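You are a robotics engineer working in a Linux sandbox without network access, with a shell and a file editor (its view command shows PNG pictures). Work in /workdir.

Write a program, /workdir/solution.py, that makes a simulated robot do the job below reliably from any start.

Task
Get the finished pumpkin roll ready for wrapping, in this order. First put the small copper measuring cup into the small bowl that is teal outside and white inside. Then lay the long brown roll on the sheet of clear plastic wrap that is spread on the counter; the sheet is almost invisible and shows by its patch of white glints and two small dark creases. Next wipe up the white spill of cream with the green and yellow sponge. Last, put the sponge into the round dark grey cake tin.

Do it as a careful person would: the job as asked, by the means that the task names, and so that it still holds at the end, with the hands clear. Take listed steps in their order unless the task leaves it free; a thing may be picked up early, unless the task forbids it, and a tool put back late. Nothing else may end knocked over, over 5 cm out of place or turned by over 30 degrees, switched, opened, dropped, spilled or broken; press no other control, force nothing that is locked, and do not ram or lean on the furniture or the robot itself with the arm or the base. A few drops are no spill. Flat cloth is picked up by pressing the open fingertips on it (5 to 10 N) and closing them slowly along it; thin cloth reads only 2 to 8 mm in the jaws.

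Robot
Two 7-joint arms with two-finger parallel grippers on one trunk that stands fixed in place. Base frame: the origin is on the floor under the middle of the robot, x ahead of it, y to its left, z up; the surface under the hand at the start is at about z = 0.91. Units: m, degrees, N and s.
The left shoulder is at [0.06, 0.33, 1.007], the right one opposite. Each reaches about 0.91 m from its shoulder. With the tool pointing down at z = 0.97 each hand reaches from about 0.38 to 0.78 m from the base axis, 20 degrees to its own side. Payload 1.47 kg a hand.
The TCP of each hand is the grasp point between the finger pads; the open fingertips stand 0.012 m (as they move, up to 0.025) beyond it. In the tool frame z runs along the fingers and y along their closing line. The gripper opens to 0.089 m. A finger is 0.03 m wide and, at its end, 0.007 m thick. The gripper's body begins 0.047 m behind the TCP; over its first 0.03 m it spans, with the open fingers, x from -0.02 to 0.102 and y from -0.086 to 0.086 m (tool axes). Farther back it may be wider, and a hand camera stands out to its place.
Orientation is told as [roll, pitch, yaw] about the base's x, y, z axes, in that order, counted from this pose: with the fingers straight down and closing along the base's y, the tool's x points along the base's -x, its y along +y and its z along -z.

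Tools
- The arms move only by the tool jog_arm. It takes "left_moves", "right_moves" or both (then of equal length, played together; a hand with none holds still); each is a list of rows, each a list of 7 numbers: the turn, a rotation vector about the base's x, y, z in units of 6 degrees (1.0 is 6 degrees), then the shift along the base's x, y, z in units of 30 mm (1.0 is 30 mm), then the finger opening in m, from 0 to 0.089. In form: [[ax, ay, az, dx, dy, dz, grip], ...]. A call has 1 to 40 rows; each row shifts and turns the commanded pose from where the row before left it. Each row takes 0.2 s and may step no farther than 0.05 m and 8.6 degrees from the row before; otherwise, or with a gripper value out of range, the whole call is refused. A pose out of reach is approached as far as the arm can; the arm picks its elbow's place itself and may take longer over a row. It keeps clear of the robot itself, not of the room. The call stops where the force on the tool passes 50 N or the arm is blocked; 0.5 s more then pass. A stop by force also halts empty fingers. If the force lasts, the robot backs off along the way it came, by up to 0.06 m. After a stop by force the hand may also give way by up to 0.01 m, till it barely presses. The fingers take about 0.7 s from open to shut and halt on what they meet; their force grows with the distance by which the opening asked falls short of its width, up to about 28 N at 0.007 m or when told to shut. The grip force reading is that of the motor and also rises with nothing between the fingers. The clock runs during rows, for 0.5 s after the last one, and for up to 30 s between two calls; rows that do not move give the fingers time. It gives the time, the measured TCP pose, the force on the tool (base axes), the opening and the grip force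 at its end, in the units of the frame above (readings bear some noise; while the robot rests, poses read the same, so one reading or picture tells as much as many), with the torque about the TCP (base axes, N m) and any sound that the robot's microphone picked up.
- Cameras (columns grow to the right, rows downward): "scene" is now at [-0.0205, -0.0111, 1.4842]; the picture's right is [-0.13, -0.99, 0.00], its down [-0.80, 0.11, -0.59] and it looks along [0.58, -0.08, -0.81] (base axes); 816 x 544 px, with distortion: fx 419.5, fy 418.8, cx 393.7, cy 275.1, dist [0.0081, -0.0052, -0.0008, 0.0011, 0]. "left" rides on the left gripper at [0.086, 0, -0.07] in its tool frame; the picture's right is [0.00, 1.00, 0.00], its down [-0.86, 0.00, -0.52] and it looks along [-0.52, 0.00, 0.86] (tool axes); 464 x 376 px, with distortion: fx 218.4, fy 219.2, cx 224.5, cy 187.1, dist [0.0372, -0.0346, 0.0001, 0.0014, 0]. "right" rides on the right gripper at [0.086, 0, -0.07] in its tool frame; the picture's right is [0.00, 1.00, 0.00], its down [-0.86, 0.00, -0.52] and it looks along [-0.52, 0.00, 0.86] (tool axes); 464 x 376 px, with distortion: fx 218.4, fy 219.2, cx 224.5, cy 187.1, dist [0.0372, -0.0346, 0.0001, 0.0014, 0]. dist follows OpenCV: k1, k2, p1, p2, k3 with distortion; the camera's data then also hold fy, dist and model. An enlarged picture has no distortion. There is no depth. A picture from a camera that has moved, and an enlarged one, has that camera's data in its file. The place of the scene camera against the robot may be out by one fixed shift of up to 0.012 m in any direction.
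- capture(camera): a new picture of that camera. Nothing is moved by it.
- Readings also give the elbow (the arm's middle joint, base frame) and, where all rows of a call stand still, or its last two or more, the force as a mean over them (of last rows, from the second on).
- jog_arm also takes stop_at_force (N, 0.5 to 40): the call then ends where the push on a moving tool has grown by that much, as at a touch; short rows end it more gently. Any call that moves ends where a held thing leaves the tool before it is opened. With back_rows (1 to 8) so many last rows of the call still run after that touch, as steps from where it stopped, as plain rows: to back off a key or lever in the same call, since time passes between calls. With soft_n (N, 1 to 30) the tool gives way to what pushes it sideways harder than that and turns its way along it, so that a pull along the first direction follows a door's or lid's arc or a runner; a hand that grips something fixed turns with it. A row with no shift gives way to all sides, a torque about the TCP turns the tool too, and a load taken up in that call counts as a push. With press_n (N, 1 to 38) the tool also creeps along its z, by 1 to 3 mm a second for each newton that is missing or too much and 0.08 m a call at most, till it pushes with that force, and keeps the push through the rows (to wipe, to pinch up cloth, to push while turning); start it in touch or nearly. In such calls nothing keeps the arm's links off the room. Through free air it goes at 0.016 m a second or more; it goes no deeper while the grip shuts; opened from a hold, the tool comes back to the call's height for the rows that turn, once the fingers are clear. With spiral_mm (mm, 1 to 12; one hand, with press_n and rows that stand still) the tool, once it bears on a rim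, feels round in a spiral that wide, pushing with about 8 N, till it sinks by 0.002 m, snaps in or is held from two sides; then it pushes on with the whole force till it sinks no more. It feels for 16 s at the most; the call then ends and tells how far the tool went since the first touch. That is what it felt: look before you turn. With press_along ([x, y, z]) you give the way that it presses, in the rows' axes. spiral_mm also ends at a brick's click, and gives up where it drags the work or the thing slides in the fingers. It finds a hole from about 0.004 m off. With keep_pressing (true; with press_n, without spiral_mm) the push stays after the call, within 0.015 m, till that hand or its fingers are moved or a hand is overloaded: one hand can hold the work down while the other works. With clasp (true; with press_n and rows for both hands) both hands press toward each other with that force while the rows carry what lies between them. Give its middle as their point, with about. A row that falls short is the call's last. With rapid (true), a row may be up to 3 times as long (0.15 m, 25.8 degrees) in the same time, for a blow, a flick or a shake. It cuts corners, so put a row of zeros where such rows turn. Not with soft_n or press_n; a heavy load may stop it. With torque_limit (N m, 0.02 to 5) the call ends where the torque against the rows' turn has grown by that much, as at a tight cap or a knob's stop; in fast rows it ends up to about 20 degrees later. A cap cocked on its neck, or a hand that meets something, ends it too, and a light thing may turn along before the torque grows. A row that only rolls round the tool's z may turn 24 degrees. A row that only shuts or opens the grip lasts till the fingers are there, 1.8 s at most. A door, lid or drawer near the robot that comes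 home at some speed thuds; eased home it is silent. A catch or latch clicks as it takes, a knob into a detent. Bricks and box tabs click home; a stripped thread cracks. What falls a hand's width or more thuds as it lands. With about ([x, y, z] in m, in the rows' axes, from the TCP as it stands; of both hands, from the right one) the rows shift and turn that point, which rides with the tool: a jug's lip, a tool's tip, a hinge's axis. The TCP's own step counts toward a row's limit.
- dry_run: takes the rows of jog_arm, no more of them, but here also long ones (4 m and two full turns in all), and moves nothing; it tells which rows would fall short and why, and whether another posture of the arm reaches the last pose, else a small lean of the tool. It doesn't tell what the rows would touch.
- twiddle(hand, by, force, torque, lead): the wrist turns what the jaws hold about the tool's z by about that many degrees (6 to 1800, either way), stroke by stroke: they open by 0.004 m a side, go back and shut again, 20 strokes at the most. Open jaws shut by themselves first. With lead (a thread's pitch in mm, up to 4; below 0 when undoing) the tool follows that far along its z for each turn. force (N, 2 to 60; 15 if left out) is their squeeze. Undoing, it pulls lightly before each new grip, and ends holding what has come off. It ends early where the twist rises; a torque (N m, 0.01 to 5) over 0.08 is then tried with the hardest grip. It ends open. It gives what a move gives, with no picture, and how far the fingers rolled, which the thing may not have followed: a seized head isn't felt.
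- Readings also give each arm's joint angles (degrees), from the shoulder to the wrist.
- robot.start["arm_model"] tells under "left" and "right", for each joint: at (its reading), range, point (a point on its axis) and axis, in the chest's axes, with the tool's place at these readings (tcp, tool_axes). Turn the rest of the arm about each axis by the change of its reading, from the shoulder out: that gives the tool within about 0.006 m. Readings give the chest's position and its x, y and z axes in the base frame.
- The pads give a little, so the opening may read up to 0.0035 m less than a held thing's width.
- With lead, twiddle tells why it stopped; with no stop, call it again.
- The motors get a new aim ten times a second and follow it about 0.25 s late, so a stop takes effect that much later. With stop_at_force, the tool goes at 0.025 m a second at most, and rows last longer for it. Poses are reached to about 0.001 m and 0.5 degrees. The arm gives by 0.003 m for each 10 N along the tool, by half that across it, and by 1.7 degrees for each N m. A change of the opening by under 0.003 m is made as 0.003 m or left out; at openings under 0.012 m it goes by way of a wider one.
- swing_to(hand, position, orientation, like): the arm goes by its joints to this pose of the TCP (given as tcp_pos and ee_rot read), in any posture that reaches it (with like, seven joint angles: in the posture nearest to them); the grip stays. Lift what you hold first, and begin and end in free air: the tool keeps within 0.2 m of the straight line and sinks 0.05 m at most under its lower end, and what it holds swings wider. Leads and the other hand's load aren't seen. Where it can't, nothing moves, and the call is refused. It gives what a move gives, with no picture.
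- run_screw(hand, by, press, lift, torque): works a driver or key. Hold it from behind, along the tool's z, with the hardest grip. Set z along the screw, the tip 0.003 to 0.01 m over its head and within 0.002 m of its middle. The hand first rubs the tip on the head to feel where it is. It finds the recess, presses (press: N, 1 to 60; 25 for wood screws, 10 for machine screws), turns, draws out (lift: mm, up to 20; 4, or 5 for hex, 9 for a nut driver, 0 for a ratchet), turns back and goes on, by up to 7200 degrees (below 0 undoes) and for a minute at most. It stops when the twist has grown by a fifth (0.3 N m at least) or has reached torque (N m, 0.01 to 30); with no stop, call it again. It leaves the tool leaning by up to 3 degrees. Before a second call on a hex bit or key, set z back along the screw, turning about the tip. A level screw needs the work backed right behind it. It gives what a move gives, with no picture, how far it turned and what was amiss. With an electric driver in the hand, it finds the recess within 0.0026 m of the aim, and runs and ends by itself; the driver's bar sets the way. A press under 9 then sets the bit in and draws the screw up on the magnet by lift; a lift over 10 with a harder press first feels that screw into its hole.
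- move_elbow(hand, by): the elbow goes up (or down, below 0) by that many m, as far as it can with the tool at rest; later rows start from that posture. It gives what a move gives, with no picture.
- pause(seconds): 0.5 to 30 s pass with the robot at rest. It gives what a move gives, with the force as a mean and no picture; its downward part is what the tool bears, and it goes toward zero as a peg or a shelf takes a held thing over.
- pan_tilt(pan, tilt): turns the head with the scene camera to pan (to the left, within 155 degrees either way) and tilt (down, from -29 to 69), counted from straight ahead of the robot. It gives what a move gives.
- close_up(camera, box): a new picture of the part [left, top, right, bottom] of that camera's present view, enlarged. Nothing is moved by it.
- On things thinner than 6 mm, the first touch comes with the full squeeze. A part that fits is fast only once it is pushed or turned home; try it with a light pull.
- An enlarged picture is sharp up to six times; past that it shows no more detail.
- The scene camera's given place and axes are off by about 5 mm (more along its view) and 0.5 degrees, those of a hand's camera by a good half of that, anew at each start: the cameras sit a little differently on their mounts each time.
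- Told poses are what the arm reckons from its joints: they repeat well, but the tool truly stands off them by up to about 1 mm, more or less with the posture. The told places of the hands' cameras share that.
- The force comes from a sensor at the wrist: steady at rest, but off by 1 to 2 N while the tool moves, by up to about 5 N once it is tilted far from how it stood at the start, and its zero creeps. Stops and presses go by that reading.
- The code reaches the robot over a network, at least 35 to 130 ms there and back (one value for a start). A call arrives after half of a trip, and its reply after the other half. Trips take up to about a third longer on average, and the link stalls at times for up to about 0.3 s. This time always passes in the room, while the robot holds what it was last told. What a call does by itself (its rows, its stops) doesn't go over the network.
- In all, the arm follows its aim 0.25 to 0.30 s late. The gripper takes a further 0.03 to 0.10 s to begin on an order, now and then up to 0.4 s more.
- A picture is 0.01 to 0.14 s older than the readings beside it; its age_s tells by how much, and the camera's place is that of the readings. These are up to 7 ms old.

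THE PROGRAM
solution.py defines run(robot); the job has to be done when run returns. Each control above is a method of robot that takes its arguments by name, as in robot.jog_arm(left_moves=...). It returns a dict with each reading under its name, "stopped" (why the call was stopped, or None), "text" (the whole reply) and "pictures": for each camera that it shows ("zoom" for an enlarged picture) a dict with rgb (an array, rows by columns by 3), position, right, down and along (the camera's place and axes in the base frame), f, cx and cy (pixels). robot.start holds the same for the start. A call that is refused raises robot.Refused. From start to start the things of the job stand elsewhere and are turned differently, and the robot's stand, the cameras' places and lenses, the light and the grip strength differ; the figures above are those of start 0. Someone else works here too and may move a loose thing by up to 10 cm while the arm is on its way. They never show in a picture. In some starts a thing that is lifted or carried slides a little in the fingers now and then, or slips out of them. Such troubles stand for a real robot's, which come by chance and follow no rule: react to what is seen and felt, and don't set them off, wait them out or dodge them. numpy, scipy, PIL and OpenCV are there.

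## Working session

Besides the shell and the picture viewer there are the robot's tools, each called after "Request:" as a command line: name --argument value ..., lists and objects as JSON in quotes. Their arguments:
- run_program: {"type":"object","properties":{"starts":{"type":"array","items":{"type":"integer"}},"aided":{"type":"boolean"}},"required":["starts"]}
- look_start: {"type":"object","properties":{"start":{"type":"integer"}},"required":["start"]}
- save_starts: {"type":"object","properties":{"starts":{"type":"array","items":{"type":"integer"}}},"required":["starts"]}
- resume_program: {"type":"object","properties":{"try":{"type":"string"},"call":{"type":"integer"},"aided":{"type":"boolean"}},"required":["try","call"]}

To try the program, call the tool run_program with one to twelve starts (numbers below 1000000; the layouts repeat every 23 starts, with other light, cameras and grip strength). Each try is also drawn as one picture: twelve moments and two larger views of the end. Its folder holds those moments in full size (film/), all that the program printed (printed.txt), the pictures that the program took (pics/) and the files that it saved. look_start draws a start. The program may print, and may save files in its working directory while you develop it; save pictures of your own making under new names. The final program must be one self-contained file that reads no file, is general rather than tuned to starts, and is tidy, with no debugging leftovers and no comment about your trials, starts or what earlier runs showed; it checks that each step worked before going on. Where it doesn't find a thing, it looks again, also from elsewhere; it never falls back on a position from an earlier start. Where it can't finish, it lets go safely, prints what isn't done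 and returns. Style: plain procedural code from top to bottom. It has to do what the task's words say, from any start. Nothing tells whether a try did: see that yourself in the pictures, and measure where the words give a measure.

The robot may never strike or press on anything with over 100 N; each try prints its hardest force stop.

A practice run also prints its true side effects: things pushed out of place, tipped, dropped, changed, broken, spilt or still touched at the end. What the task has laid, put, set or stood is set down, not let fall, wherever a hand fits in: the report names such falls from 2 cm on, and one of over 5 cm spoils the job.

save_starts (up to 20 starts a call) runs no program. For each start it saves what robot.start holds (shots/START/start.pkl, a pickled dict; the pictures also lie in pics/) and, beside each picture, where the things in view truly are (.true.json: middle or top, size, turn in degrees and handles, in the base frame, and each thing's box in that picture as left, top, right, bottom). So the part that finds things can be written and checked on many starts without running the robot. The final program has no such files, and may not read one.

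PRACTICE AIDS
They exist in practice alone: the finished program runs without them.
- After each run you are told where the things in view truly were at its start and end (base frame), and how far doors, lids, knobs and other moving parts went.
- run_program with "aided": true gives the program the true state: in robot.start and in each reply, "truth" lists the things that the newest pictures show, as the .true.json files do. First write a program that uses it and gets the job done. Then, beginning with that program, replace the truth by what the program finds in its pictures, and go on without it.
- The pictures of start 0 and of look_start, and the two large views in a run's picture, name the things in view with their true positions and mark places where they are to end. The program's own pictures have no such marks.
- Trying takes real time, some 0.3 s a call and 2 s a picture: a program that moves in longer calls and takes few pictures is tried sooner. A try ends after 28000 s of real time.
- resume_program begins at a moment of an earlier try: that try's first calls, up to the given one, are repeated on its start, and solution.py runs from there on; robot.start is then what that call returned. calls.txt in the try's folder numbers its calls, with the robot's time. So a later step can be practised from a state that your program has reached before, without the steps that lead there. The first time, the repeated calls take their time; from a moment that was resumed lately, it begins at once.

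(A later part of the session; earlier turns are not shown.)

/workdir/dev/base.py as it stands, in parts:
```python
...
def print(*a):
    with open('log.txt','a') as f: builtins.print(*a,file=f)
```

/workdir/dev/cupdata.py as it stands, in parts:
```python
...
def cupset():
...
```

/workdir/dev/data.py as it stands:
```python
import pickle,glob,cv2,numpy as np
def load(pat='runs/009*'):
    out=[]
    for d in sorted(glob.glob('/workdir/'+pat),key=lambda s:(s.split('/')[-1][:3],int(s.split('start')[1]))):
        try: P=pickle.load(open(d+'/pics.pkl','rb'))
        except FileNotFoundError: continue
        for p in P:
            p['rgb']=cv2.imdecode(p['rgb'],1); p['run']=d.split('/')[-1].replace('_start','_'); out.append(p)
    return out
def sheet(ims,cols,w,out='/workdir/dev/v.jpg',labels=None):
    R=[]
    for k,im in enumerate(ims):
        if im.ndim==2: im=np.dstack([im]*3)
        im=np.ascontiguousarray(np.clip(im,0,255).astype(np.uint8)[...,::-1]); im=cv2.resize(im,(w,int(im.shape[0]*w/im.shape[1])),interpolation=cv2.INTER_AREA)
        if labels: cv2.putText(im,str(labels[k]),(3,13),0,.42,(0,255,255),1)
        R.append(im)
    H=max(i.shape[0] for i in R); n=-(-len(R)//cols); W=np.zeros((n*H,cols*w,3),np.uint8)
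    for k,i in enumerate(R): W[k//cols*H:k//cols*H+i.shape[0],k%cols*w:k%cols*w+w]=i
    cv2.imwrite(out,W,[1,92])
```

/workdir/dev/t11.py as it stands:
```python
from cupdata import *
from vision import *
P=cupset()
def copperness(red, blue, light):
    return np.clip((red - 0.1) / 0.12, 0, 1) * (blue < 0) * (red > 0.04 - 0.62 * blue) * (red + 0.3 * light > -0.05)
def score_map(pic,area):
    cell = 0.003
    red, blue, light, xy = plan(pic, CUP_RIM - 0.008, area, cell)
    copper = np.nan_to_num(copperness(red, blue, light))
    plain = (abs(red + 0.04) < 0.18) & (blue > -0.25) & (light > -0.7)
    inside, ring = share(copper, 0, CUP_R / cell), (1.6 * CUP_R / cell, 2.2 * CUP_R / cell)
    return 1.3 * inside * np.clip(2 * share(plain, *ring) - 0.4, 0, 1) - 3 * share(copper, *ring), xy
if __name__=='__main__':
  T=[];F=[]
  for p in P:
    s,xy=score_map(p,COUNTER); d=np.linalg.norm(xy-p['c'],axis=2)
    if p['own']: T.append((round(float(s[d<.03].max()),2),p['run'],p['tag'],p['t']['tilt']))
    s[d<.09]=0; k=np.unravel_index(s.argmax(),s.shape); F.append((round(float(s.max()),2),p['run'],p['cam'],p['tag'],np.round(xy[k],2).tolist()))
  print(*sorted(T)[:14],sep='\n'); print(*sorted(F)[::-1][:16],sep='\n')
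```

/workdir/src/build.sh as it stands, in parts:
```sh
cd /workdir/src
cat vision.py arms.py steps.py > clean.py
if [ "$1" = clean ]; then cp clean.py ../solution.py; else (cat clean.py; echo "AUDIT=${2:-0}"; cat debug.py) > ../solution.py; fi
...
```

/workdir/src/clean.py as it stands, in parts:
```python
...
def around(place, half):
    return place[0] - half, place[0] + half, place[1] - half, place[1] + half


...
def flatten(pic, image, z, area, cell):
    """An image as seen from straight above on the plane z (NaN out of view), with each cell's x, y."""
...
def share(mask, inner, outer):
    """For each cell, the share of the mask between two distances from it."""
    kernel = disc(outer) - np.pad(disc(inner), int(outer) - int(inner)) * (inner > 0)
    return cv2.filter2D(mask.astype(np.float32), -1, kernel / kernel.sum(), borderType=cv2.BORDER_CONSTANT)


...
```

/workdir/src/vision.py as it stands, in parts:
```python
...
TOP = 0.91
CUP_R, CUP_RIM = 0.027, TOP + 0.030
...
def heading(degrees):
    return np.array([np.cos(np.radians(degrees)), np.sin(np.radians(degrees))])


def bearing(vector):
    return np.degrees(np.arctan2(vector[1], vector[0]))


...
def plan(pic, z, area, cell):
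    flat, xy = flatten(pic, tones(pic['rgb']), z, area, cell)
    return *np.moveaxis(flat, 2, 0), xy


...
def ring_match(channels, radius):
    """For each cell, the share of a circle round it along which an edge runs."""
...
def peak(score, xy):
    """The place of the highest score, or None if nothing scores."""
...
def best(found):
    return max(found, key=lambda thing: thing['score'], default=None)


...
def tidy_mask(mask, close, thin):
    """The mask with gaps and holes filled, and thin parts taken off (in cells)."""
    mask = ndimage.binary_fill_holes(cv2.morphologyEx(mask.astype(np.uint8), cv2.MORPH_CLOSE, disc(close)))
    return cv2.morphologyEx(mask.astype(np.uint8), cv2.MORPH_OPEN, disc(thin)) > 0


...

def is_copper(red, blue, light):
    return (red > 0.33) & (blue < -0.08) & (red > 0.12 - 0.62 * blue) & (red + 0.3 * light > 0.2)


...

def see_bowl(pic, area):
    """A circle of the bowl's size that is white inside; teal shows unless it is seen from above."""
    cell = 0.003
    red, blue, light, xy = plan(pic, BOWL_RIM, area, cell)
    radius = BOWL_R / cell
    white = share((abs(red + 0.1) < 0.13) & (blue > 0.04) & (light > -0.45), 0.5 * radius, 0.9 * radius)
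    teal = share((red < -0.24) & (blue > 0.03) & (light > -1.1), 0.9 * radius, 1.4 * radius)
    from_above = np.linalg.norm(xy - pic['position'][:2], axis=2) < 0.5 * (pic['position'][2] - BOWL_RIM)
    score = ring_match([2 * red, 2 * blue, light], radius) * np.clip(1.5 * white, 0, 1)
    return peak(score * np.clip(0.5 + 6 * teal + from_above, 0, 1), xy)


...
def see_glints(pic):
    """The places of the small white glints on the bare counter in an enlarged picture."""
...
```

```bash
cd /workdir/dev; sed -i "s/plain = (abs(red + 0.04) < 0.18) & (blue > -0.25) & (light > -0.7)/plain = (abs(red + 0.08) < 0.17) \& (blue > -0.2) \& (light > -0.6)/; s/return 1.3 \* inside \* np.clip(2 \* share(plain, \*ring) - 0.4, 0, 1)/return 1.1 * inside * np.clip(3 * share(plain, *ring) - 1.4, 0, 1)/" t11.py; cat >> t11.py <<'E'
  ims=[];lab=[]
  for f,p in sorted(zip(F,range(len(P))))[::-1][:12]:
    p=P[p]; im,_=V.flatten(p,p['rgb'].astype(np.float32),V.TOP+.022,V.around(f[4],.1),.0013); ims.append(np.nan_to_num(im)[::-1,::-1]); lab.append(f[0])
  sheet(ims,12,154,labels=lab)
E
python t11.py
```

```text
(0.25, '017_54', 'home_in', 0)
(0.29, '017_49', 'home_in', 39)
(0.39, '017_54', 'home_in', 73)
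(0.44, '016_1003', 'find', 73)
(0.58, '017_54', 'home_in', 73)
(0.61, '014_10', 'find', 0)
(0.64, '015_57', 'home_in', 0)
(0.68, '017_47', 'home_in', 73)
(0.68, '017_54', 'home_in', 180)
(0.69, '017_50', 'home_in', 0)
(0.69, '017_54', 'find', 73)
(0.71, '015_58', 'home_in', 0)
(0.73, '017_47', 'find', 73)
(0.73, '017_50', 'home_in', 180)
(0.65, 's3', 'scene', 'start', [0.8, -0.82])
(0.41, '017_53', 'scene', 'survey', [0.18, 0.5])
(0.41, '017_53', 'scene', '_run', [0.18, 0.5])
(0.4, '014_17', 'scene', 'survey', [0.17, -0.46])
(0.39, '017_50', 'right', 'home_in', [0.43, -0.57])
(0.39, '015_55', 'right', 'find', [0.2, -0.52])
(0.39, '009_17', 'scene', 'survey', [0.17, -0.46])
(0.38, '015_59', 'scene', 'survey', [0.17, 0.48])
(0.38, '015_53', 'scene', 'survey', [0.18, 0.5])
(0.38, '009_1', 'scene', 'survey', [0.18, 0.66])
(0.37, '014_14', 'right', 'find', [0.2, -0.49])
(0.37, '014_10', 'scene', 'survey', [0.18, 0.41])
(0.37, '009_10', 'scene', 'survey', [0.18, 0.41])
(0.36, '015_64', 'scene', 'survey', [0.17, 0.45])
(0.36, '015_50', 'scene', 'survey', [0.18, 0.42])
(0.35, '015_55', 'scene', 'survey', [0.18, 0.41])
```

View /workdir/dev/v.jpg

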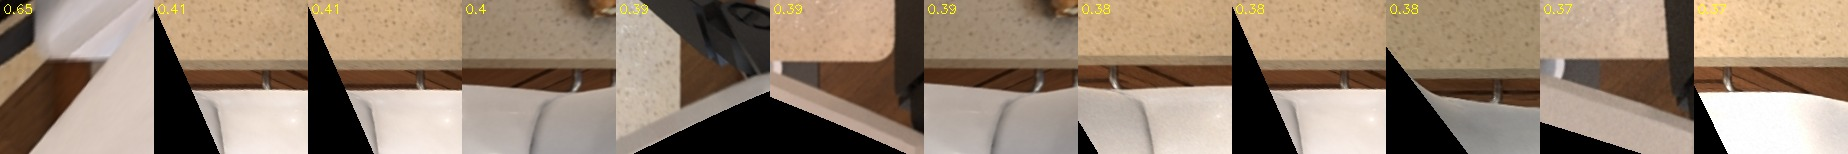

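```bash
cd /workdir/dev; python - <<'E'
s=open('t11.py').read()
s=s.replace("np.clip((red - 0.1) / 0.12, 0, 1) * (blue < 0) * (red > 0.04 - 0.62 * blue) * (red + 0.3 * light > -0.05)","np.clip(np.minimum(red - 0.1, red + 0.4 * light + 0.04) / 0.12, 0, 1) * (blue < 0) * (red > 0.04 - 0.62 * blue)")
s=s.replace("np.clip(3 * share(plain, *ring) - 1.4, 0, 1)","np.clip(2.5 * share(plain, *ring) - 0.9, 0, 1)").replace("1.1 * inside","1.2 * inside")
open('t11.py','w').write(s)
E
python t11.py
```

```text
(0.32, '017_49', 'home_in', 39)
(0.35, '016_1003', 'find', 73)
(0.37, '017_54', 'home_in', 0)
(0.38, '017_54', 'home_in', 73)
(0.44, '017_54', 'home_in', 180)
(0.57, '017_53', 'home_in', 180)
(0.6, '017_54', 'home_in', 180)
(0.64, '017_53', 'home_in', 180)
(0.65, '014_10', 'find', 0)
(0.68, '015_57', 'home_in', 0)
(0.68, '017_54', 'find', 73)
(0.68, '017_54', 'home_in', 180)
(0.69, '017_1003', 'home_in', 180)
(0.69, '017_53', 'home_in', 174)
(0.31, 's22', 'scene', 'start', [0.96, 0.71])
(0.29, 's35', 'scene', 'start', [0.96, 0.59])
(0.29, 's29', 'scene', 'start', [0.97, 0.67])
(0.29, '016_3517', 'scene', 'survey', [0.96, 0.71])
(0.29, '009_12', 'scene', 'survey', [0.96, 0.6])
(0.28, '016_66', 'scene', 'survey', [0.96, 0.59])
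(0.28, '016_2011', 'scene', 'survey', [0.96, 0.61])
(0.27, 's4', 'scene', 'start', [0.96, 0.62])
(0.27, 's37', 'scene', 'start', [0.95, 0.59])
(0.27, 's12', 'scene', 'start', [0.96, 0.6])
(0.26, 's8', 'left', 'start', [0.97, 0.74])
(0.26, 's39', 'scene', 'start', [0.97, 0.7])
(0.26, 's34', 'right', 'start', [0.28, -0.2])
(0.26, 's31', 'scene', 'start', [0.97, 0.64])
(0.26, 's22', 'left', 'start', [0.97, 0.79])
(0.26, 's12', 'left', 'start', [0.96, 0.59])
```

View /workdir/dev/v.jpg

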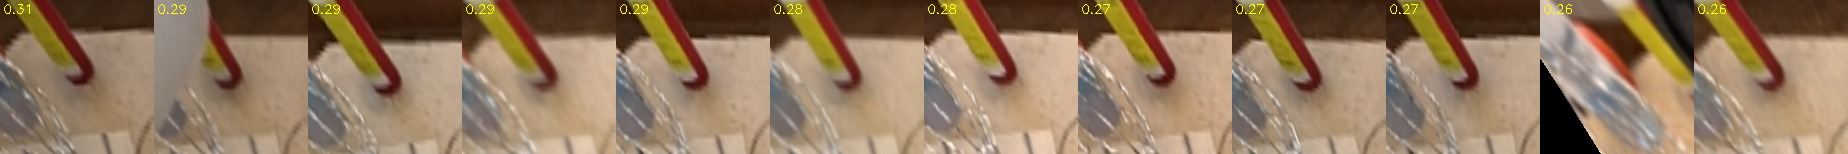

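```bash
cd /workdir/src; python - <<'E'
v=open('vision.py').read()
old=v[v.index('def is_copper'):v.index('def see_bowl')]
new='''def copper_tint(red, blue, light):
    """From 0 to 1: redder than the counter, less yellow than the roll and lighter than wood."""
    tint = np.clip(np.minimum(red - 0.1, red + 0.4 * light + 0.04) / 0.12, 0, 1)
    return np.where((blue < 0) & (red > 0.04 - 0.62 * blue), tint, 0)


def see_cup(pic, area):
    """A small copper patch with plain ground round it."""
    cell = 0.003
    red, blue, light, xy = plan(pic, CUP_RIM - 0.008, area, cell)
    copper = copper_tint(red, blue, light)
    plain = (abs(red + 0.08) < 0.17) & (blue > -0.2) & (light > -0.6)
    inside, ring = share(copper, 0, CUP_R / cell), (1.6 * CUP_R / cell, 2.2 * CUP_R / cell)
    cup = peak(1.2 * inside * np.clip(2.5 * share(plain, *ring) - 0.9, 0, 1) - 3 * share(copper, *ring), xy)
    if cup is None:
        return None
    rim = best(filter(None, (cup_rim(pic, cup['xy'], z) for z in (CUP_RIM, TOP))))
    return {**(rim or cup_on_side(pic, cup['xy'])), 'score': cup['score']}


def cup_rim(pic, place, z):
    """The middle of a level rim at that height and the way its handle points, or None."""
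    cell = 0.0015
    red, blue, light, xy = plan(pic, z, around(place, 0.085), cell)
    rim = peak(ring_match([red, blue, light], CUP_R / cell) * (np.linalg.norm(xy - place, axis=2) < 0.02), xy)
    if rim is None or rim['score'] < 0.7:
        return None
    colours = np.nan_to_num(np.dstack([2 * red, blue, light]))
    contrast = {}
    for yaw in range(0, 360, 5):
        along, across = (xy - rim['xy']) @ heading(yaw), (xy - rim['xy']) @ heading(yaw + 90)
        beside, in_line = abs(along - 0.038) < 0.006, abs(across) < 0.007
        tab = colours[beside & in_line].mean(axis=0)
        borders = (beside & (abs(across - 0.016) < 0.004), beside & (abs(across + 0.016) < 0.004),
                   in_line & (abs(along - 0.054) < 0.004))
        contrast[yaw] = min(np.linalg.norm(tab - colours[border].mean(axis=0)) for border in borders)
    return {**rim, 'yaw': max(contrast, key=contrast.get)}


def cup_on_side(pic, place):
    """The middle of a cup that lies on its side and the way of its axis."""
    red, blue, light, xy = plan(pic, TOP + CUP_R, around(place, 0.06), 0.0015)
    mask = (copper_tint(red, blue, light) > 0.4) & (np.linalg.norm(xy - place, axis=2) < 0.04)
    points = xy[tidy_mask(mask, 6, 4)]
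    if len(points) < 20:
        return {'xy': place, 'yaw': 0.0}
    return {'xy': points.mean(axis=0), 'yaw': bearing(np.linalg.eigh(np.cov(points.T))[1][:, 0])}


'''
v=v.replace(old,new); open('vision.py','w').write(v)
E
cd ../dev; cat > t12.py <<'E'
from cupdata import *
from vision import *
P=[p for p in cupset() if p['own']]; ims=[];lab=[]; U=[]
for p in P:
    r=see_cup(p,around(p['c'],.28)); rims=[cup_rim(p,r['xy'],z) for z in (CUP_RIM,TOP)]; sc=[round(float(q['score']),2) if q else 0 for q in rims]
    e=np.round((r['xy']-p['c'])*1e3); dy=round((r['yaw']-p['t']['yaw']+180)%360-180)
    if p['t']['tilt']<20:
        U.append((np.linalg.norm(e),abs(dy),sc[0],sc[1]))
        if np.linalg.norm(e)>4 or abs(dy)>15 or sc[0]<=sc[1]: print('UP',p['run'],p['tag'],e,dy,sc,p['t']['centre'][2])
        continue
    print(p['run'],p['tag'],p['t']['tilt'],e,dy,sc)
    f,_=V.flatten(p,p['rgb'].astype(np.float32),V.TOP+.02,V.around(p['c'],.08),.001); f=np.nan_to_num(f).astype(np.uint8)
    px=lambda q:tuple(int(v) for v in ((q-p['c'])*1000+80)[::-1])
    cv2.line(f,px(r['xy']),px(r['xy']+.04*heading(r['yaw'])),(0,255,0),1); cv2.circle(f,px(r['xy']),2,(0,0,255),-1)
    ims.append(f[::-1,::-1]); lab.append(str(sc))
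print(len(U),np.percentile(U,[0,5,50,95,100],axis=0).round(2))
sheet(ims,11,160,labels=lab)
E
python t12.py
```

```text
UP 014_5 find [ 2. -2.] 0 [0.89, 0.9] 0.925
UP 014_5 lies_in [1. 2.] 0 [0.83, 0.83] 0.933
UP 014_10 find [10.  3.] -1 [0.92, 0.8] 0.925
UP 014_10 home_in [7. 2.] 4 [0.94, 0] 0.925
UP 014_10 find [10.  1.] 2 [0.91, 0.82] 0.925
UP 014_10 home_in [7. 1.] 2 [0.93, 0] 0.925
UP 014_10 lies_in [9. 3.] -1 [0.89, 0.71] 0.933
UP 014_14 find [ 1. -3.] -5 [0.89, 0.92] 0.925
UP 014_17 lies_in [4. 1.] 0 [0.87, 0.75] 0.933
UP 015_47 find [-3.  3.] 2 [0.91, 0.86] 0.925
UP 015_49 lies_in [7. 3.] 3 [0.93, 0.73] 0.933
UP 015_52 find [-2. -4.] -5 [0.9, 0.88] 0.925
UP 015_52 home_in [-2. -5.] 0 [0.93, 0.73] 0.925
UP 015_53 home_in [ 6. -1.] 1 [0.93, 0.71] 0.925
UP 015_53 lies_in [5. 3.] 4 [0.94, 0.84] 0.933
UP 015_54 find [4. 7.] 0 [0.93, 0.82] 0.925
UP 015_54 home_in [3. 5.] 0 [0.96, 0] 0.925
UP 015_54 lies_in [2. 7.] 2 [0.89, 0.77] 0.933
UP 015_55 find [ 5. -4.] -3 [0.86, 0.87] 0.925
UP 015_55 home_in [ 4. -2.] 2 [0.93, 0.76] 0.925
UP 015_55 lies_in [ 4. -2.] 0 [0.81, 0.73] 0.933
UP 015_57 find [-5. -1.] -2 [0.9, 0.89] 0.925
UP 015_57 lies_in [-5. -0.] 2 [0.91, 0.92] 0.933
UP 015_59 home_in [-1. -4.] -2 [0.94, 0] 0.925
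UP 015_59 lies_in [ 1. -4.] 2 [0.8, 0] 0.933
UP 016_66 lies_in [ 4. -1.] -1 [0.89, 0.78] 0.933
UP 016_67 find [ 3. -1.] 2 [0.9, 0.91] 0.925
UP 016_68 find [4. 4.] 1 [0.89, 0.87] 0.925
UP 016_68 home_in [4. 4.] 1 [0.93, 0.74] 0.925
UP 016_68 lies_in [3. 4.] 0 [0.86, 0.79] 0.933
UP 016_69 find [ 1. -2.] -2 [0.86, 0.9] 0.925
UP 016_69 lies_in [11. -1.] -2 [0.81, 0.84] 0.933
UP 016_1003 find [ 3. -1.] -5 [0.89, 0.9] 0.925
016_1003 find 73 [-18. -13.] 167 [0, 0]
UP 016_2011 find [9. 1.] -1 [0.93, 0.81] 0.925
UP 016_2011 home_in [ 5. -0.] -1 [0.93, 0] 0.925
UP 016_2011 lies_in [7. 1.] -1 [0.88, 0.71] 0.933
UP 016_3517 find [-1.  4.] 2 [0.89, 0.91] 0.925
UP 016_3517 home_in [1. 4.] 2 [0.89, 0.83] 0.925
UP 016_48211 find [ 7. -1.] -5 [0.9, 0.92] 0.925
UP 016_48211 home_in [6. 2.] 0 [0.9, 0.82] 0.925
UP 016_48211 lies_in [4. 1.] 1 [0.93, 0.87] 0.933
UP 016_70123 find [-3. -2.] 2 [0.89, 0.89] 0.925
UP 016_251877 find [-2.  1.] -1 [0.85, 0.88] 0.925
UP 016_251877 lies_in [-0. -0.] 3 [0.93, 0.93] 0.933
UP 016_904413 find [4. 1.] 6 [0.87, 0.82] 0.925
UP 016_904413 home_in [4. 2.] 1 [0.92, 0] 0.925
UP 016_904413 lies_in [4. 3.] 1 [0.93, 0.84] 0.933
UP 017_47 find [-3.  3.] 2 [0.91, 0.87] 0.925
017_47 find 73 [5. 5.] 93 [0, 0]
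017_47 home_in 73 [8. 3.] 98 [0, 0]
UP 017_49 find [4. 1.] -5 [0.91, 0.88] 0.925
017_49 find 39 [-4. -6.] -27 [0.88, 0.85]
017_49 home_in 39 [-16.  -6.] 102 [0, 0]
UP 017_49 find [5. 1.] -1 [0.93, 0.71] 0.933
UP 017_49 find [7. 3.] 1 [0.92, 0.7] 0.933
UP 017_49 find [5. 2.] -1 [0.91, 0] 0.933
UP 017_49 find [7. 3.] -2 [0.95, 0.74] 0.933
017_49 find 168 [2. 4.] 3 [0.85, 0.76]
017_49 home_in 168 [7. 1.] -2 [0.75, 0]
017_50 find 180 [1. 2.] -1 [0.85, 0.87]
017_50 home_in 180 [10.  5.] 56 [0, 0]
017_50 find 180 [-1.  3.] -1 [0.86, 0.89]
017_50 home_in 180 [6. 3.] 90 [0, 0]
UP 017_50 find [-2.  1.] 4 [0.91, 0.91] 0.925
UP 017_50 find [3. 2.] 3 [0.9, 0.91] 0.925
UP 017_50 find [4. 1.] 4 [0.9, 0.91] 0.925
UP 017_50 home_in [1. 1.] 99 [0.93, 0] 0.925
UP 017_53 home_in [ 5. -1.] -4 [0.91, 0.75] 0.925
UP 017_53 find [10.  3.] 0 [0.9, 0.91] 0.925
UP 017_53 home_in [4. 1.] 0 [0.91, 0] 0.925
UP 017_53 find [3. 1.] 1 [0.9, 0.9] 0.925
UP 017_53 home_in [5. 1.] 1 [0.89, 0.71] 0.925
017_53 find 180 [4. 1.] 0 [0.87, 0.85]
017_53 home_in 180 [10.  6.] -40 [0, 0.72]
UP 017_53 find [5. 4.] -3 [0.94, 0.84] 0.933
017_53 find 180 [3. 2.] 1 [0.87, 0.87]
017_53 home_in 180 [11.  1.] -84 [0.7, 0]
017_53 find 174 [-0.  1.] -1 [0.85, 0.75]
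017_53 home_in 174 [7. 2.] -1 [0.87, 0.78]
UP 017_54 find [4. 7.] 0 [0.94, 0.84] 0.925
UP 017_54 home_in [3. 5.] 0 [0.96, 0] 0.925
UP 017_54 find [1. 7.] -1 [0.88, 0.76] 0.933
UP 017_54 home_in [-2.  4.] -1 [0.9, 0] 0.933
017_54 find 73 [-5. 13.] -86 [0, 0]
017_54 home_in 73 [-4. 13.] -74 [0, 0]
017_54 find 73 [-7.  7.] 143 [0, 0]
017_54 home_in 73 [-15.  -6.] -133 [0, 0]
017_54 find 73 [ 1. 15.] -91 [0, 0]
017_54 home_in 73 [-2. 13.] -90 [0, 0]
017_54 find 180 [1. 7.] 2 [0.8, 0.82]
017_54 home_in 180 [-4.  4.] 2 [0, 0]
017_54 find 180 [5. 7.] -1 [0.92, 0.87]
017_54 home_in 180 [3. 9.] -1 [0.73, 0]
017_54 find 180 [-0.  7.] 0 [0.86, 0.83]
017_54 home_in 180 [8. 7.] -90 [0, 0.7]
UP 017_54 find [-1.  4.] 3 [0.9, 0.89] 0.925
UP 017_54 home_in [1. 5.] -2 [0.87, 0] 0.925
017_1003 find 180 [-8.  1.] 0 [0.82, 0.81]
017_1003 home_in 180 [10.  2.] -111 [0, 0]
017_1003 find 180 [1. 1.] 0 [0.86, 0.86]
017_1003 home_in 180 [7. 1.] 0 [0, 0]
133 [[ 0.    0.    0.8   0.  ]
 [ 1.41  0.    0.84  0.  ]
 [ 3.61  1.    0.9   0.81]
 [ 8.06  5.    0.94  0.91]
 [11.05 99.    0.96  0.93]]
```

View /workdir/dev/v.jpg

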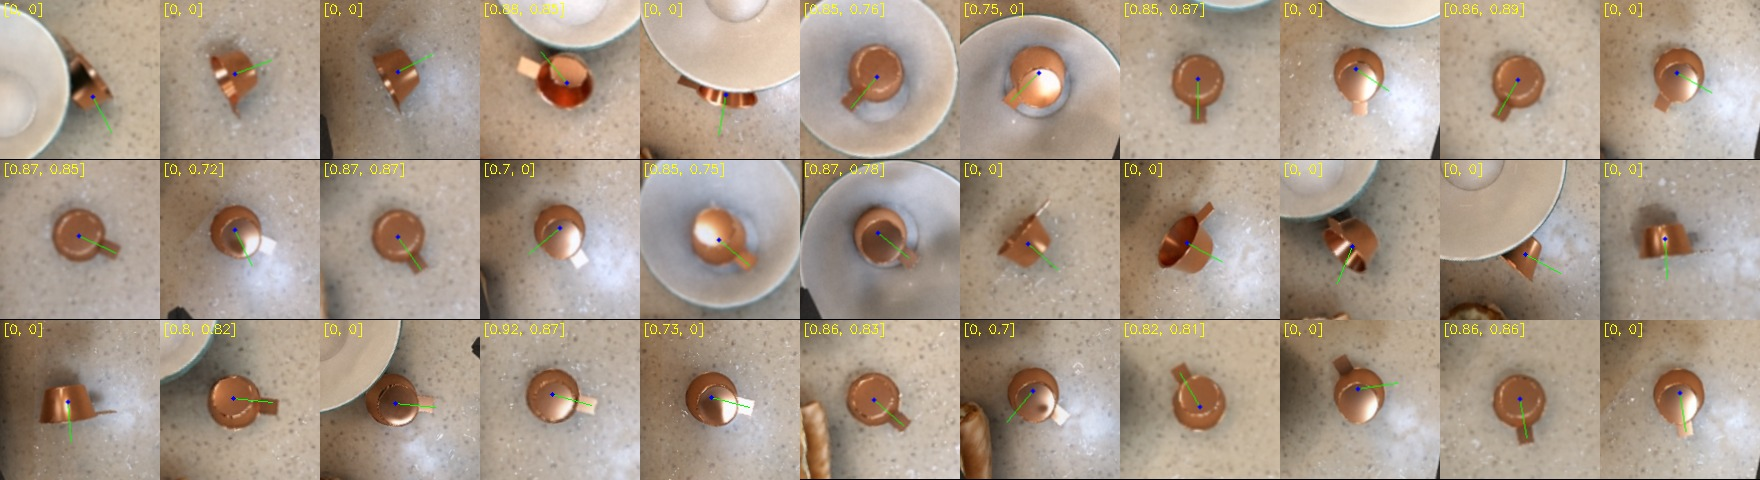

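```bash
cd /workdir/src; python - <<'E'
v=open('vision.py').read()
v=v.replace("""    if cup is None:
        return None
    rim = best(filter(None, (cup_rim(pic, cup['xy'], z) for z in (CUP_RIM, TOP))))
    return {**(rim or cup_on_side(pic, cup['xy'])), 'score': cup['score']}
""","""    return cup and {**cup, **(level_cup(pic, cup['xy']) or tipped_cup(pic, cup['xy']))}
""")
v=v.replace('''def cup_rim(pic, place, z):
    """The middle of a level rim at that height and the way its handle points, or None."""''','''def level_cup(pic, place):
    """The middle of the cup and the way its handle points, or None if its rim shows no circle."""''')
v=v.replace("plan(pic, z, around(place, 0.085), cell)","plan(pic, CUP_RIM, around(place, 0.085), cell)")
v=v.replace("return {**rim, 'yaw': max(contrast, key=contrast.get)}","return {'xy': rim['xy'], 'yaw': max(contrast, key=contrast.get)}")
v=v.replace("def cup_on_side","def tipped_cup")
v=v.replace("""    return {'xy': points.mean(axis=0), 'yaw': bearing(np.linalg.eigh(np.cov(points.T))[1][:, 0])}""","""    middle = np.array(cv2.minEnclosingCircle((points * 1000).astype(np.float32))[0]) / 1000
    return {'xy': middle, 'yaw': bearing(np.linalg.eigh(np.cov(points.T))[1][:, 0])}""")
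v=v.replace("plan(pic, TOP + CUP_R, around(place, 0.06)","plan(pic, CUP_RIM - 0.01, around(place, 0.06)")
open('vision.py','w').write(v)
E
cd ../dev; cat > t12.py <<'E'
from cupdata import *
from vision import *
P=[p for p in cupset() if p['own']]; U=[];O=[]
for p in P:
    r=see_cup(p,around(p['c'],.28)); e=np.round((r['xy']-p['c'])*1e3); dy=round((r['yaw']-p['t']['yaw']+180)%360-180)
    if p['t']['tilt']<20: U.append((np.linalg.norm(e),abs(dy),r['score']))
    else: O.append('%s%d:%d,%d'%(p['tag'][0],p['t']['tilt'],*e))
print(len(U),np.percentile(U,[0,5,50,95,100],axis=0).round(2).tolist()); print(*O)
E
python t12.py; cat > t13.py <<'E'
from ev import *
from vision import *
ims=[];lab=[]
for run in ('016_start69','016_start70123','015_start57'):
  P=[p for p in load('runs/'+run) if p['zoom'] and 'roll' in p['ctx']][:2]
  for p in P:
    w=[t for k,t in p['all'].items() if 'wrap' in k][0]; c=np.array(w['centre'][:2])
    f,_=V.flatten(p,p['rgb'].astype(np.float32),V.TOP,V.around(c,.225),.0015); f=np.nan_to_num(f).astype(np.uint8)
    for q in (see_glints(p)-c)/.0015+150: cv2.circle(f,(int(q[1]),int(q[0])),0,(255,0,0),-1)
    cv2.rectangle(f,(50,30),(250,270),(0,255,0),1); ims.append(f[::-1,::-1]); lab.append(p['run'])
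sheet(ims,6,300,labels=lab)
E
python t13.py
```

```text
133 [[0.0, 0.0, 0.36], [1.25, 0.0, 0.73], [3.16, 1.0, 0.92], [7.62, 5.4, 1.15], [10.44, 99.0, 1.18]]
f73:-17,-12 f73:2,8 h73:4,4 f39:-4,-6 h39:-17,-8 f168:2,4 h168:7,1 f180:-3,2 h180:3,3 f180:-4,1 h180:-1,5 f180:4,1 h180:10,6 f180:3,2 h180:11,1 f174:0,1 h174:7,2 f73:-2,14 h73:-3,16 f73:-4,9 h73:-19,-8 f73:-5,15 h73:-8,13 f180:-5,4 h180:0,4 f180:5,7 h180:3,9 f180:0,7 h180:8,7 f180:-8,1 h180:6,6 f180:-3,1 h180:7,1
```

View /workdir/dev/v.jpg

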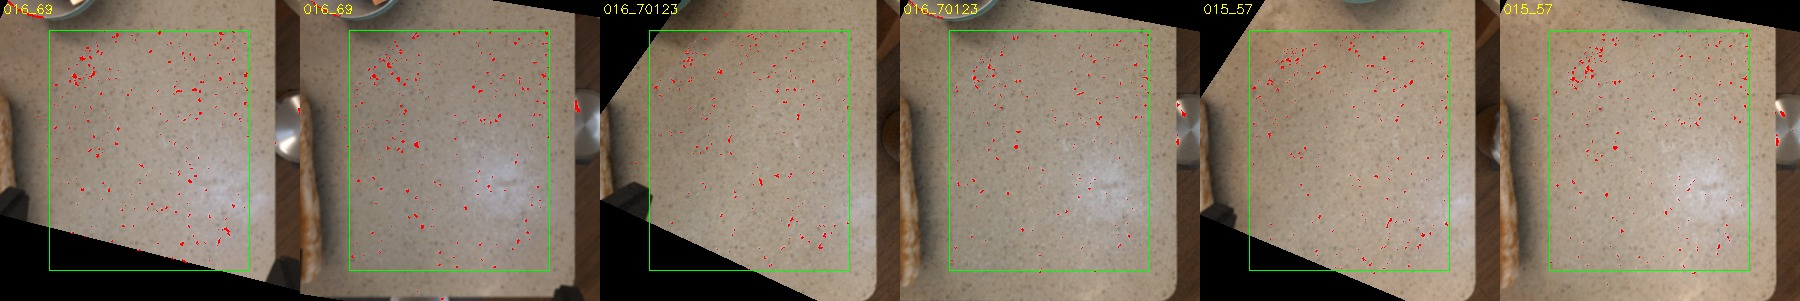

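```bash
cd /workdir; cat src/build.sh; cat src/vision.py
```

```text
cd /workdir/src
cat vision.py arms.py steps.py > clean.py
if [ "$1" = clean ]; then cp clean.py ../solution.py; else (cat clean.py; echo "AUDIT=${2:-0}"; cat debug.py) > ../solution.py; fi
python -m py_compile ../solution.py && wc -l clean.py
import cv2
import numpy as np
from scipy import ndimage
from scipy.spatial.transform import Rotation

# Measures of the things (m). Heights are counted from the floor.
TOP = 0.91
CUP_R, CUP_RIM = 0.027, TOP + 0.030
BOWL_R, BOWL_RIM = 0.073, TOP + 0.068
TIN_R, TIN_RIM = 0.103, TOP + 0.075
ROLL_SIZE, ROLL_TOP = (0.25, 0.08), TOP + 0.072
SPONGE_SIZE, SPONGE_TOP = (0.09, 0.06), TOP + 0.032
COUNTER = (0.12, 1.0, -1.1, 1.1)


# ---------------------------------------------------------------- pictures

def heading(degrees):
    return np.array([np.cos(np.radians(degrees)), np.sin(np.radians(degrees))])


def bearing(vector):
    return np.degrees(np.arctan2(vector[1], vector[0]))


def around(place, half):
    return place[0] - half, place[0] + half, place[1] - half, place[1] + half


def disc(radius):
    steps = np.arange(-int(radius), int(radius) + 1)
    return (np.hypot(*np.meshgrid(steps, steps)) <= radius).astype(np.uint8)


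def project(pic, points):
    """Pixel columns and rows of points in the base frame."""
    offset = points - pic['position']
    depth = np.maximum(offset @ pic['along'], 1e-3)
    x, y = offset @ pic['right'] / depth, offset @ pic['down'] / depth
    k1, k2, p1, p2, k3 = pic.get('dist', np.zeros(5))
    r2 = np.minimum(x * x + y * y, 2.5)
    gain = 1 + r2 * (k1 + r2 * (k2 + r2 * k3))
    u = (x * gain + 2 * p1 * x * y + p2 * (r2 + 2 * x * x)) * pic['f'] + pic['cx']
    v = (y * gain + 2 * p2 * x * y + p1 * (r2 + 2 * y * y)) * pic.get('fy', pic['f']) + pic['cy']
    return u.astype(np.float32), v.astype(np.float32)


def tones(rgb):
    """Redness, blueness and brightness (logarithms), counted from the beige of the counter."""
    r, g, b = np.moveaxis(np.log(rgb.astype(np.float32) + 8), 2, 0)
    beige = (abs(r - g - 0.14) < 0.15) & (abs(b - g + 0.21) < 0.16) & (g > 4.5)
    values = np.dstack([r - g, b - g, g])
    return values - np.median(values[beige] if beige.any() else values.reshape(-1, 3), axis=0)


def flatten(pic, image, z, area, cell):
    """An image as seen from straight above on the plane z (NaN out of view), with each cell's x, y."""
    x, y = np.meshgrid(np.arange(area[0], area[1], cell), np.arange(area[2], area[3], cell), indexing='ij')
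    u, v = project(pic, np.dstack([x, y, np.full_like(x, z)]))
    flat = cv2.remap(image, u, v, cv2.INTER_LINEAR, borderMode=cv2.BORDER_REPLICATE)
    flat[(u < 0) | (v < 0) | (u > image.shape[1] - 1) | (v > image.shape[0] - 1)] = np.nan
    return flat, np.dstack([x, y])


def plan(pic, z, area, cell):
    flat, xy = flatten(pic, tones(pic['rgb']), z, area, cell)
    return *np.moveaxis(flat, 2, 0), xy


def is_bare(red, blue, light):
    return (abs(red + 0.02) < 0.13) & (abs(blue - 0.03) < 0.2) & (abs(light + 0.05) < 0.5)


def ring_match(channels, radius):
    """For each cell, the share of a circle round it along which an edge runs."""
    edges = 0
    for channel in channels:
        smooth = cv2.GaussianBlur(channel, (5, 5), 0.8)
        gx, gy = cv2.Sobel(smooth, -1, 1, 0) / 8, cv2.Sobel(smooth, -1, 0, 1) / 8
        edges = edges + np.nan_to_num(gx + 1j * gy) ** 2
    edges = edges / (abs(edges) + 0.03 ** 2)
    steps = np.arange(-int(radius) - 2, int(radius) + 3)
    offset = steps[None, :] + 1j * steps[:, None]
    weight = np.exp(-((abs(offset) - radius) / 0.8) ** 2)
    kernel = weight / weight.sum() * np.exp(2j * np.angle(offset))
    return cv2.filter2D(edges.real, -1, kernel.real) + cv2.filter2D(edges.imag, -1, kernel.imag)


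def share(mask, inner, outer):
    """For each cell, the share of the mask between two distances from it."""
    kernel = disc(outer) - np.pad(disc(inner), int(outer) - int(inner)) * (inner > 0)
    return cv2.filter2D(mask.astype(np.float32), -1, kernel / kernel.sum(), borderType=cv2.BORDER_CONSTANT)


def peak(score, xy):
    """The place of the highest score, or None if nothing scores."""
    i, j = np.unravel_index(np.argmax(score), score.shape)
    if score[i, j] < 0.02:
        return None
    near = np.s_[max(i - 1, 0):i + 2, max(j - 1, 0):j + 2]
    weight = np.maximum(score[near] - 0.7 * score[i, j], 0)
    return {'xy': np.average(xy[near].reshape(-1, 2), 0, weight.ravel()), 'score': score[i, j]}


def blobs(mask, xy, least):
    """Middle, direction, length, width and area of each patch of the mask."""
    labels = ndimage.label(mask)[0]
    cell = xy[1, 0, 0] - xy[0, 0, 0]
    for index in np.flatnonzero(np.bincount(labels[mask], minlength=1) * cell ** 2 > least):
        points = xy[labels == index]
        middle, sides, angle = cv2.minAreaRect((points * 1000).astype(np.float32))
        yield {'xy': np.array(middle) / 1000, 'yaw': (angle + 90 * (sides[1] > sides[0]) + 90) % 180 - 90,
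               'size': np.sort(sides)[::-1] / 1000 + cell, 'area': len(points) * cell ** 2,
               'points': points, 'mask': labels == index}


def best(found):
    return max(found, key=lambda thing: thing['score'], default=None)


def best_sized(mask, xy, size):
    """The patch of the mask that is most like a full oblong of this size."""
    return best({**blob, 'score': blob['area'] / np.prod(blob['size']) - 0.7 * abs(np.log(blob['size'] / size)).sum()}
                for blob in blobs(mask, xy, 0.4 * size[0] * size[1]))


def tidy_mask(mask, close, thin):
    """The mask with gaps and holes filled, and thin parts taken off (in cells)."""
    mask = ndimage.binary_fill_holes(cv2.morphologyEx(mask.astype(np.uint8), cv2.MORPH_CLOSE, disc(close)))
    return cv2.morphologyEx(mask.astype(np.uint8), cv2.MORPH_OPEN, disc(thin)) > 0


# ---------------------------------------------------------------- the things

def copper_tint(red, blue, light):
    """From 0 to 1: redder than the counter, less yellow than the roll and lighter than wood."""
    tint = np.clip(np.minimum(red - 0.1, red + 0.4 * light + 0.04) / 0.12, 0, 1)
    return np.where((blue < 0) & (red > 0.04 - 0.62 * blue), tint, 0)


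def see_cup(pic, area):
    """A small copper patch with plain ground round it."""
    cell = 0.003
    red, blue, light, xy = plan(pic, CUP_RIM - 0.008, area, cell)
    copper = copper_tint(red, blue, light)
    plain = (abs(red + 0.08) < 0.17) & (blue > -0.2) & (light > -0.6)
    inside, ring = share(copper, 0, CUP_R / cell), (1.6 * CUP_R / cell, 2.2 * CUP_R / cell)
    cup = peak(1.2 * inside * np.clip(2.5 * share(plain, *ring) - 0.9, 0, 1) - 3 * share(copper, *ring), xy)
    return cup and {**cup, **(level_cup(pic, cup['xy']) or tipped_cup(pic, cup['xy']))}


def level_cup(pic, place):
    """The middle of the cup and the way its handle points, or None if its rim shows no circle."""
    cell = 0.0015
    red, blue, light, xy = plan(pic, CUP_RIM, around(place, 0.085), cell)
    rim = peak(ring_match([red, blue, light], CUP_R / cell) * (np.linalg.norm(xy - place, axis=2) < 0.02), xy)
    if rim is None or rim['score'] < 0.7:
        return None
    colours = np.nan_to_num(np.dstack([2 * red, blue, light]))
    contrast = {}
    for yaw in range(0, 360, 5):
        along, across = (xy - rim['xy']) @ heading(yaw), (xy - rim['xy']) @ heading(yaw + 90)
        beside, in_line = abs(along - 0.038) < 0.006, abs(across) < 0.007
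        tab = colours[beside & in_line].mean(axis=0)
        borders = (beside & (abs(across - 0.016) < 0.004), beside & (abs(across + 0.016) < 0.004),
                   in_line & (abs(along - 0.054) < 0.004))
        contrast[yaw] = min(np.linalg.norm(tab - colours[border].mean(axis=0)) for border in borders)
    return {'xy': rim['xy'], 'yaw': max(contrast, key=contrast.get)}


def tipped_cup(pic, place):
    """The middle of a cup that lies on its side and the way of its axis."""
    red, blue, light, xy = plan(pic, CUP_RIM - 0.01, around(place, 0.06), 0.0015)
    mask = (copper_tint(red, blue, light) > 0.4) & (np.linalg.norm(xy - place, axis=2) < 0.04)
    points = xy[tidy_mask(mask, 6, 4)]
    if len(points) < 20:
        return {'xy': place, 'yaw': 0.0}
    middle = np.array(cv2.minEnclosingCircle((points * 1000).astype(np.float32))[0]) / 1000
    return {'xy': middle, 'yaw': bearing(np.linalg.eigh(np.cov(points.T))[1][:, 0])}


def see_bowl(pic, area):
    """A circle of the bowl's size that is white inside; teal shows unless it is seen from above."""
    cell = 0.003
    red, blue, light, xy = plan(pic, BOWL_RIM, area, cell)
    radius = BOWL_R / cell
    white = share((abs(red + 0.1) < 0.13) & (blue > 0.04) & (light > -0.45), 0.5 * radius, 0.9 * radius)
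    teal = share((red < -0.24) & (blue > 0.03) & (light > -1.1), 0.9 * radius, 1.4 * radius)
    from_above = np.linalg.norm(xy - pic['position'][:2], axis=2) < 0.5 * (pic['position'][2] - BOWL_RIM)
    score = ring_match([2 * red, 2 * blue, light], radius) * np.clip(1.5 * white, 0, 1)
    return peak(score * np.clip(0.5 + 6 * teal + from_above, 0, 1), xy)


def see_tin(pic, area):
    """A circle of the tin's size, dark grey inside, with counter round it; the sponge may hide a part."""
    cell = 0.004
    red, blue, light, xy = plan(pic, TIN_RIM, area, cell)
    radius = TIN_R / cell
    shown = ~((red < -0.35) | ((blue < -0.35) & (red < 0.05)))
    grey = share((abs(red + 0.1) < 0.17) & (blue > 0.05) & (light < -0.35), 0, 0.9 * radius)
    grey /= np.maximum(share(shown, 0, 0.9 * radius), 0.25)
    rim = ring_match([red, blue, light], radius) / np.maximum(share(shown, radius - 1, radius + 1), 0.4)
    outside = share(is_bare(red, blue, light), 1.1 * radius, 1.4 * radius)
    return peak(rim * grey * np.clip(2.5 * outside, 0, 1), xy)


def see_roll(pic, area):
    """An orange-brown oblong of the roll's size; its place is midway between its flanks."""
    red, blue, light, xy = plan(pic, ROLL_TOP, area, 0.002)
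    crust = (red - 0.5 * blue > 0.22) & (red > 0.06) & (blue < -0.12) & (light + 0.8 * red > -0.45)
    roll = best_sized(tidy_mask(crust, 4, 10), xy, ROLL_SIZE)
    if roll:
        offsets, across = roll['points'] - roll['xy'], heading(roll['yaw'] + 90)
        waist = offsets[np.argsort(abs(offsets @ heading(roll['yaw'])))[:len(offsets) // 3]]
        roll['xy'] = roll['xy'] + across * np.mean(waist @ across)
    return roll


def see_sponge(pic, area):
    red, blue, light, xy = plan(pic, SPONGE_TOP, area, 0.002)
    return best_sized(tidy_mask((red < -0.35) & (blue < 0.05), 2, 3), xy, SPONGE_SIZE)


def see_spill(pic, area):
    """An even, sharply edged patch that is whiter than the bare counter round it."""
    red, blue, light, xy = plan(pic, TOP, area, 0.002)
    white = cv2.medianBlur(np.nan_to_num(blue - red + 0.5 * light), 5)
    excess = white - cv2.morphologyEx(np.maximum(white, -0.1), cv2.MORPH_OPEN, np.ones((45, 45)))
    bare, pale = is_bare(red, blue, light), (red > -0.28) & (blue > 0) & (light > -0.1)
    found = []
    for level in (0.06, 0.1, 0.16, 0.26):
        for blob in blobs(tidy_mask((excess > level) & pale, 1, 4), xy, 0.0012):
            if blob['size'][0] > min(0.14, 2.2 * blob['size'][1]) or blob['area'] < 0.62 * np.prod(blob['size']):
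                continue
            inside = blob['mask'].astype(np.uint8)
            depth = cv2.distanceTransform(inside, cv2.DIST_L2, 3) - cv2.distanceTransform(1 - inside, cv2.DIST_L2, 3)
            step = np.percentile(white[abs(depth - 3) < 1.1], 25) - np.percentile(white[abs(depth + 3) < 1.1], 75)
            sharp = max(step, 0) / (abs(step) + 2 * white[depth > 2].std() + 0.03)
            found.append({**blob, 'score': sharp * bare[abs(depth + 6) < 4].mean() * min(blob['area'] / 0.003, 1)})
    return best(found)


def cream_left(pic, spill):
    """The area of white slivers and pale film where the spill was."""
    cell = 0.001
    red, blue, light, xy = plan(pic, TOP, around(spill['xy'], 0.1), cell)
    pale = cv2.medianBlur(np.nan_to_num(blue - red), 5)
    bare = cv2.morphologyEx(np.maximum(cv2.blur(pale, (7, 7)), -0.15), cv2.MORPH_OPEN, np.ones((75, 75)))
    zone = np.linalg.norm(xy - spill['xy'], axis=2) < spill['size'][0] / 2 + 0.015
    return np.sum((pale - bare > 0.12) & zone) * cell ** 2


def see_glints(pic):
    """The places of the small white glints on the bare counter in an enlarged picture."""
    rgb = pic['rgb']
    gleam = np.log((rgb[..., 2] + 8.0) / (cv2.medianBlur(rgb, 9)[..., 2] + 8.0))
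    bare = is_bare(*np.moveaxis(tones(cv2.medianBlur(rgb, 5)), 2, 0))
    bare = cv2.erode(bare.astype(np.uint8), np.ones((13, 13))) > 0
    grain = np.median(abs(gleam[bare])) if bare.any() else 0
    v, u = np.nonzero(bare & (gleam > max(0.1, 6.7 * grain)))
    rays = pic['f'] * pic['along'] + np.outer(u - pic['cx'], pic['right']) + np.outer(v - pic['cy'], pic['down'])
    return (pic['position'] + rays * (TOP - pic['position'][2]) / rays[:, 2:])[:, :2]


def glint_patch(glints, covered):
    """The largest patch of the counter that is thickly strewn with glints; covered points count as part of it."""
    cell = 0.005
    edges = np.arange(COUNTER[0], COUNTER[1], cell), np.arange(COUNTER[2], COUNTER[3], cell)
    xy = np.dstack(np.meshgrid(edges[0][1:], edges[1][1:], indexing='ij')) - cell / 2
    density = share(np.histogram2d(*glints.T, edges)[0] > 0, 0, 9)
    strewn = (density > max(0.2 * density.max(), 0.02)) | (np.histogram2d(*covered.T, edges)[0] > 0)
    return best({**blob, 'xy': blob['points'].mean(axis=0), 'score': blob['area']}
                for blob in blobs(tidy_mask(strewn, 10, 8), xy, 0.01))


def centred_on_fingers(pic):
    """A hand's picture with the camera's place corrected sideways by the fully open fingertips."""
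    row, middle, scale = int(pic['cy'] + 0.33 * pic['f']), int(pic['cx']), pic['f']
    near, far = int(0.26 * scale), int(0.5 * scale)
    grey = np.log(pic['rgb'][row - 18:row + 18].mean(axis=2) + 20)
    slope = cv2.Sobel(cv2.GaussianBlur(grey, (5, 5), 1), -1, 1, 0)
    left = middle - far + slope[:, middle - far:middle - near].argmax(axis=1)
    right = middle + near + slope[:, middle + near:middle + far].argmin(axis=1)
    offsets = (left + right) / 2 - pic['cx']
    if np.ptp(np.percentile(offsets, [20, 80])) > 1.5:
        return pic
    return {**pic, 'position': pic['position'] - pic['right'] * np.median(offsets) * 0.12 / scale}


SEE = {'cup': see_cup, 'bowl': see_bowl, 'roll': see_roll, 'spill': see_spill, 'sponge': see_sponge, 'tin': see_tin}
```

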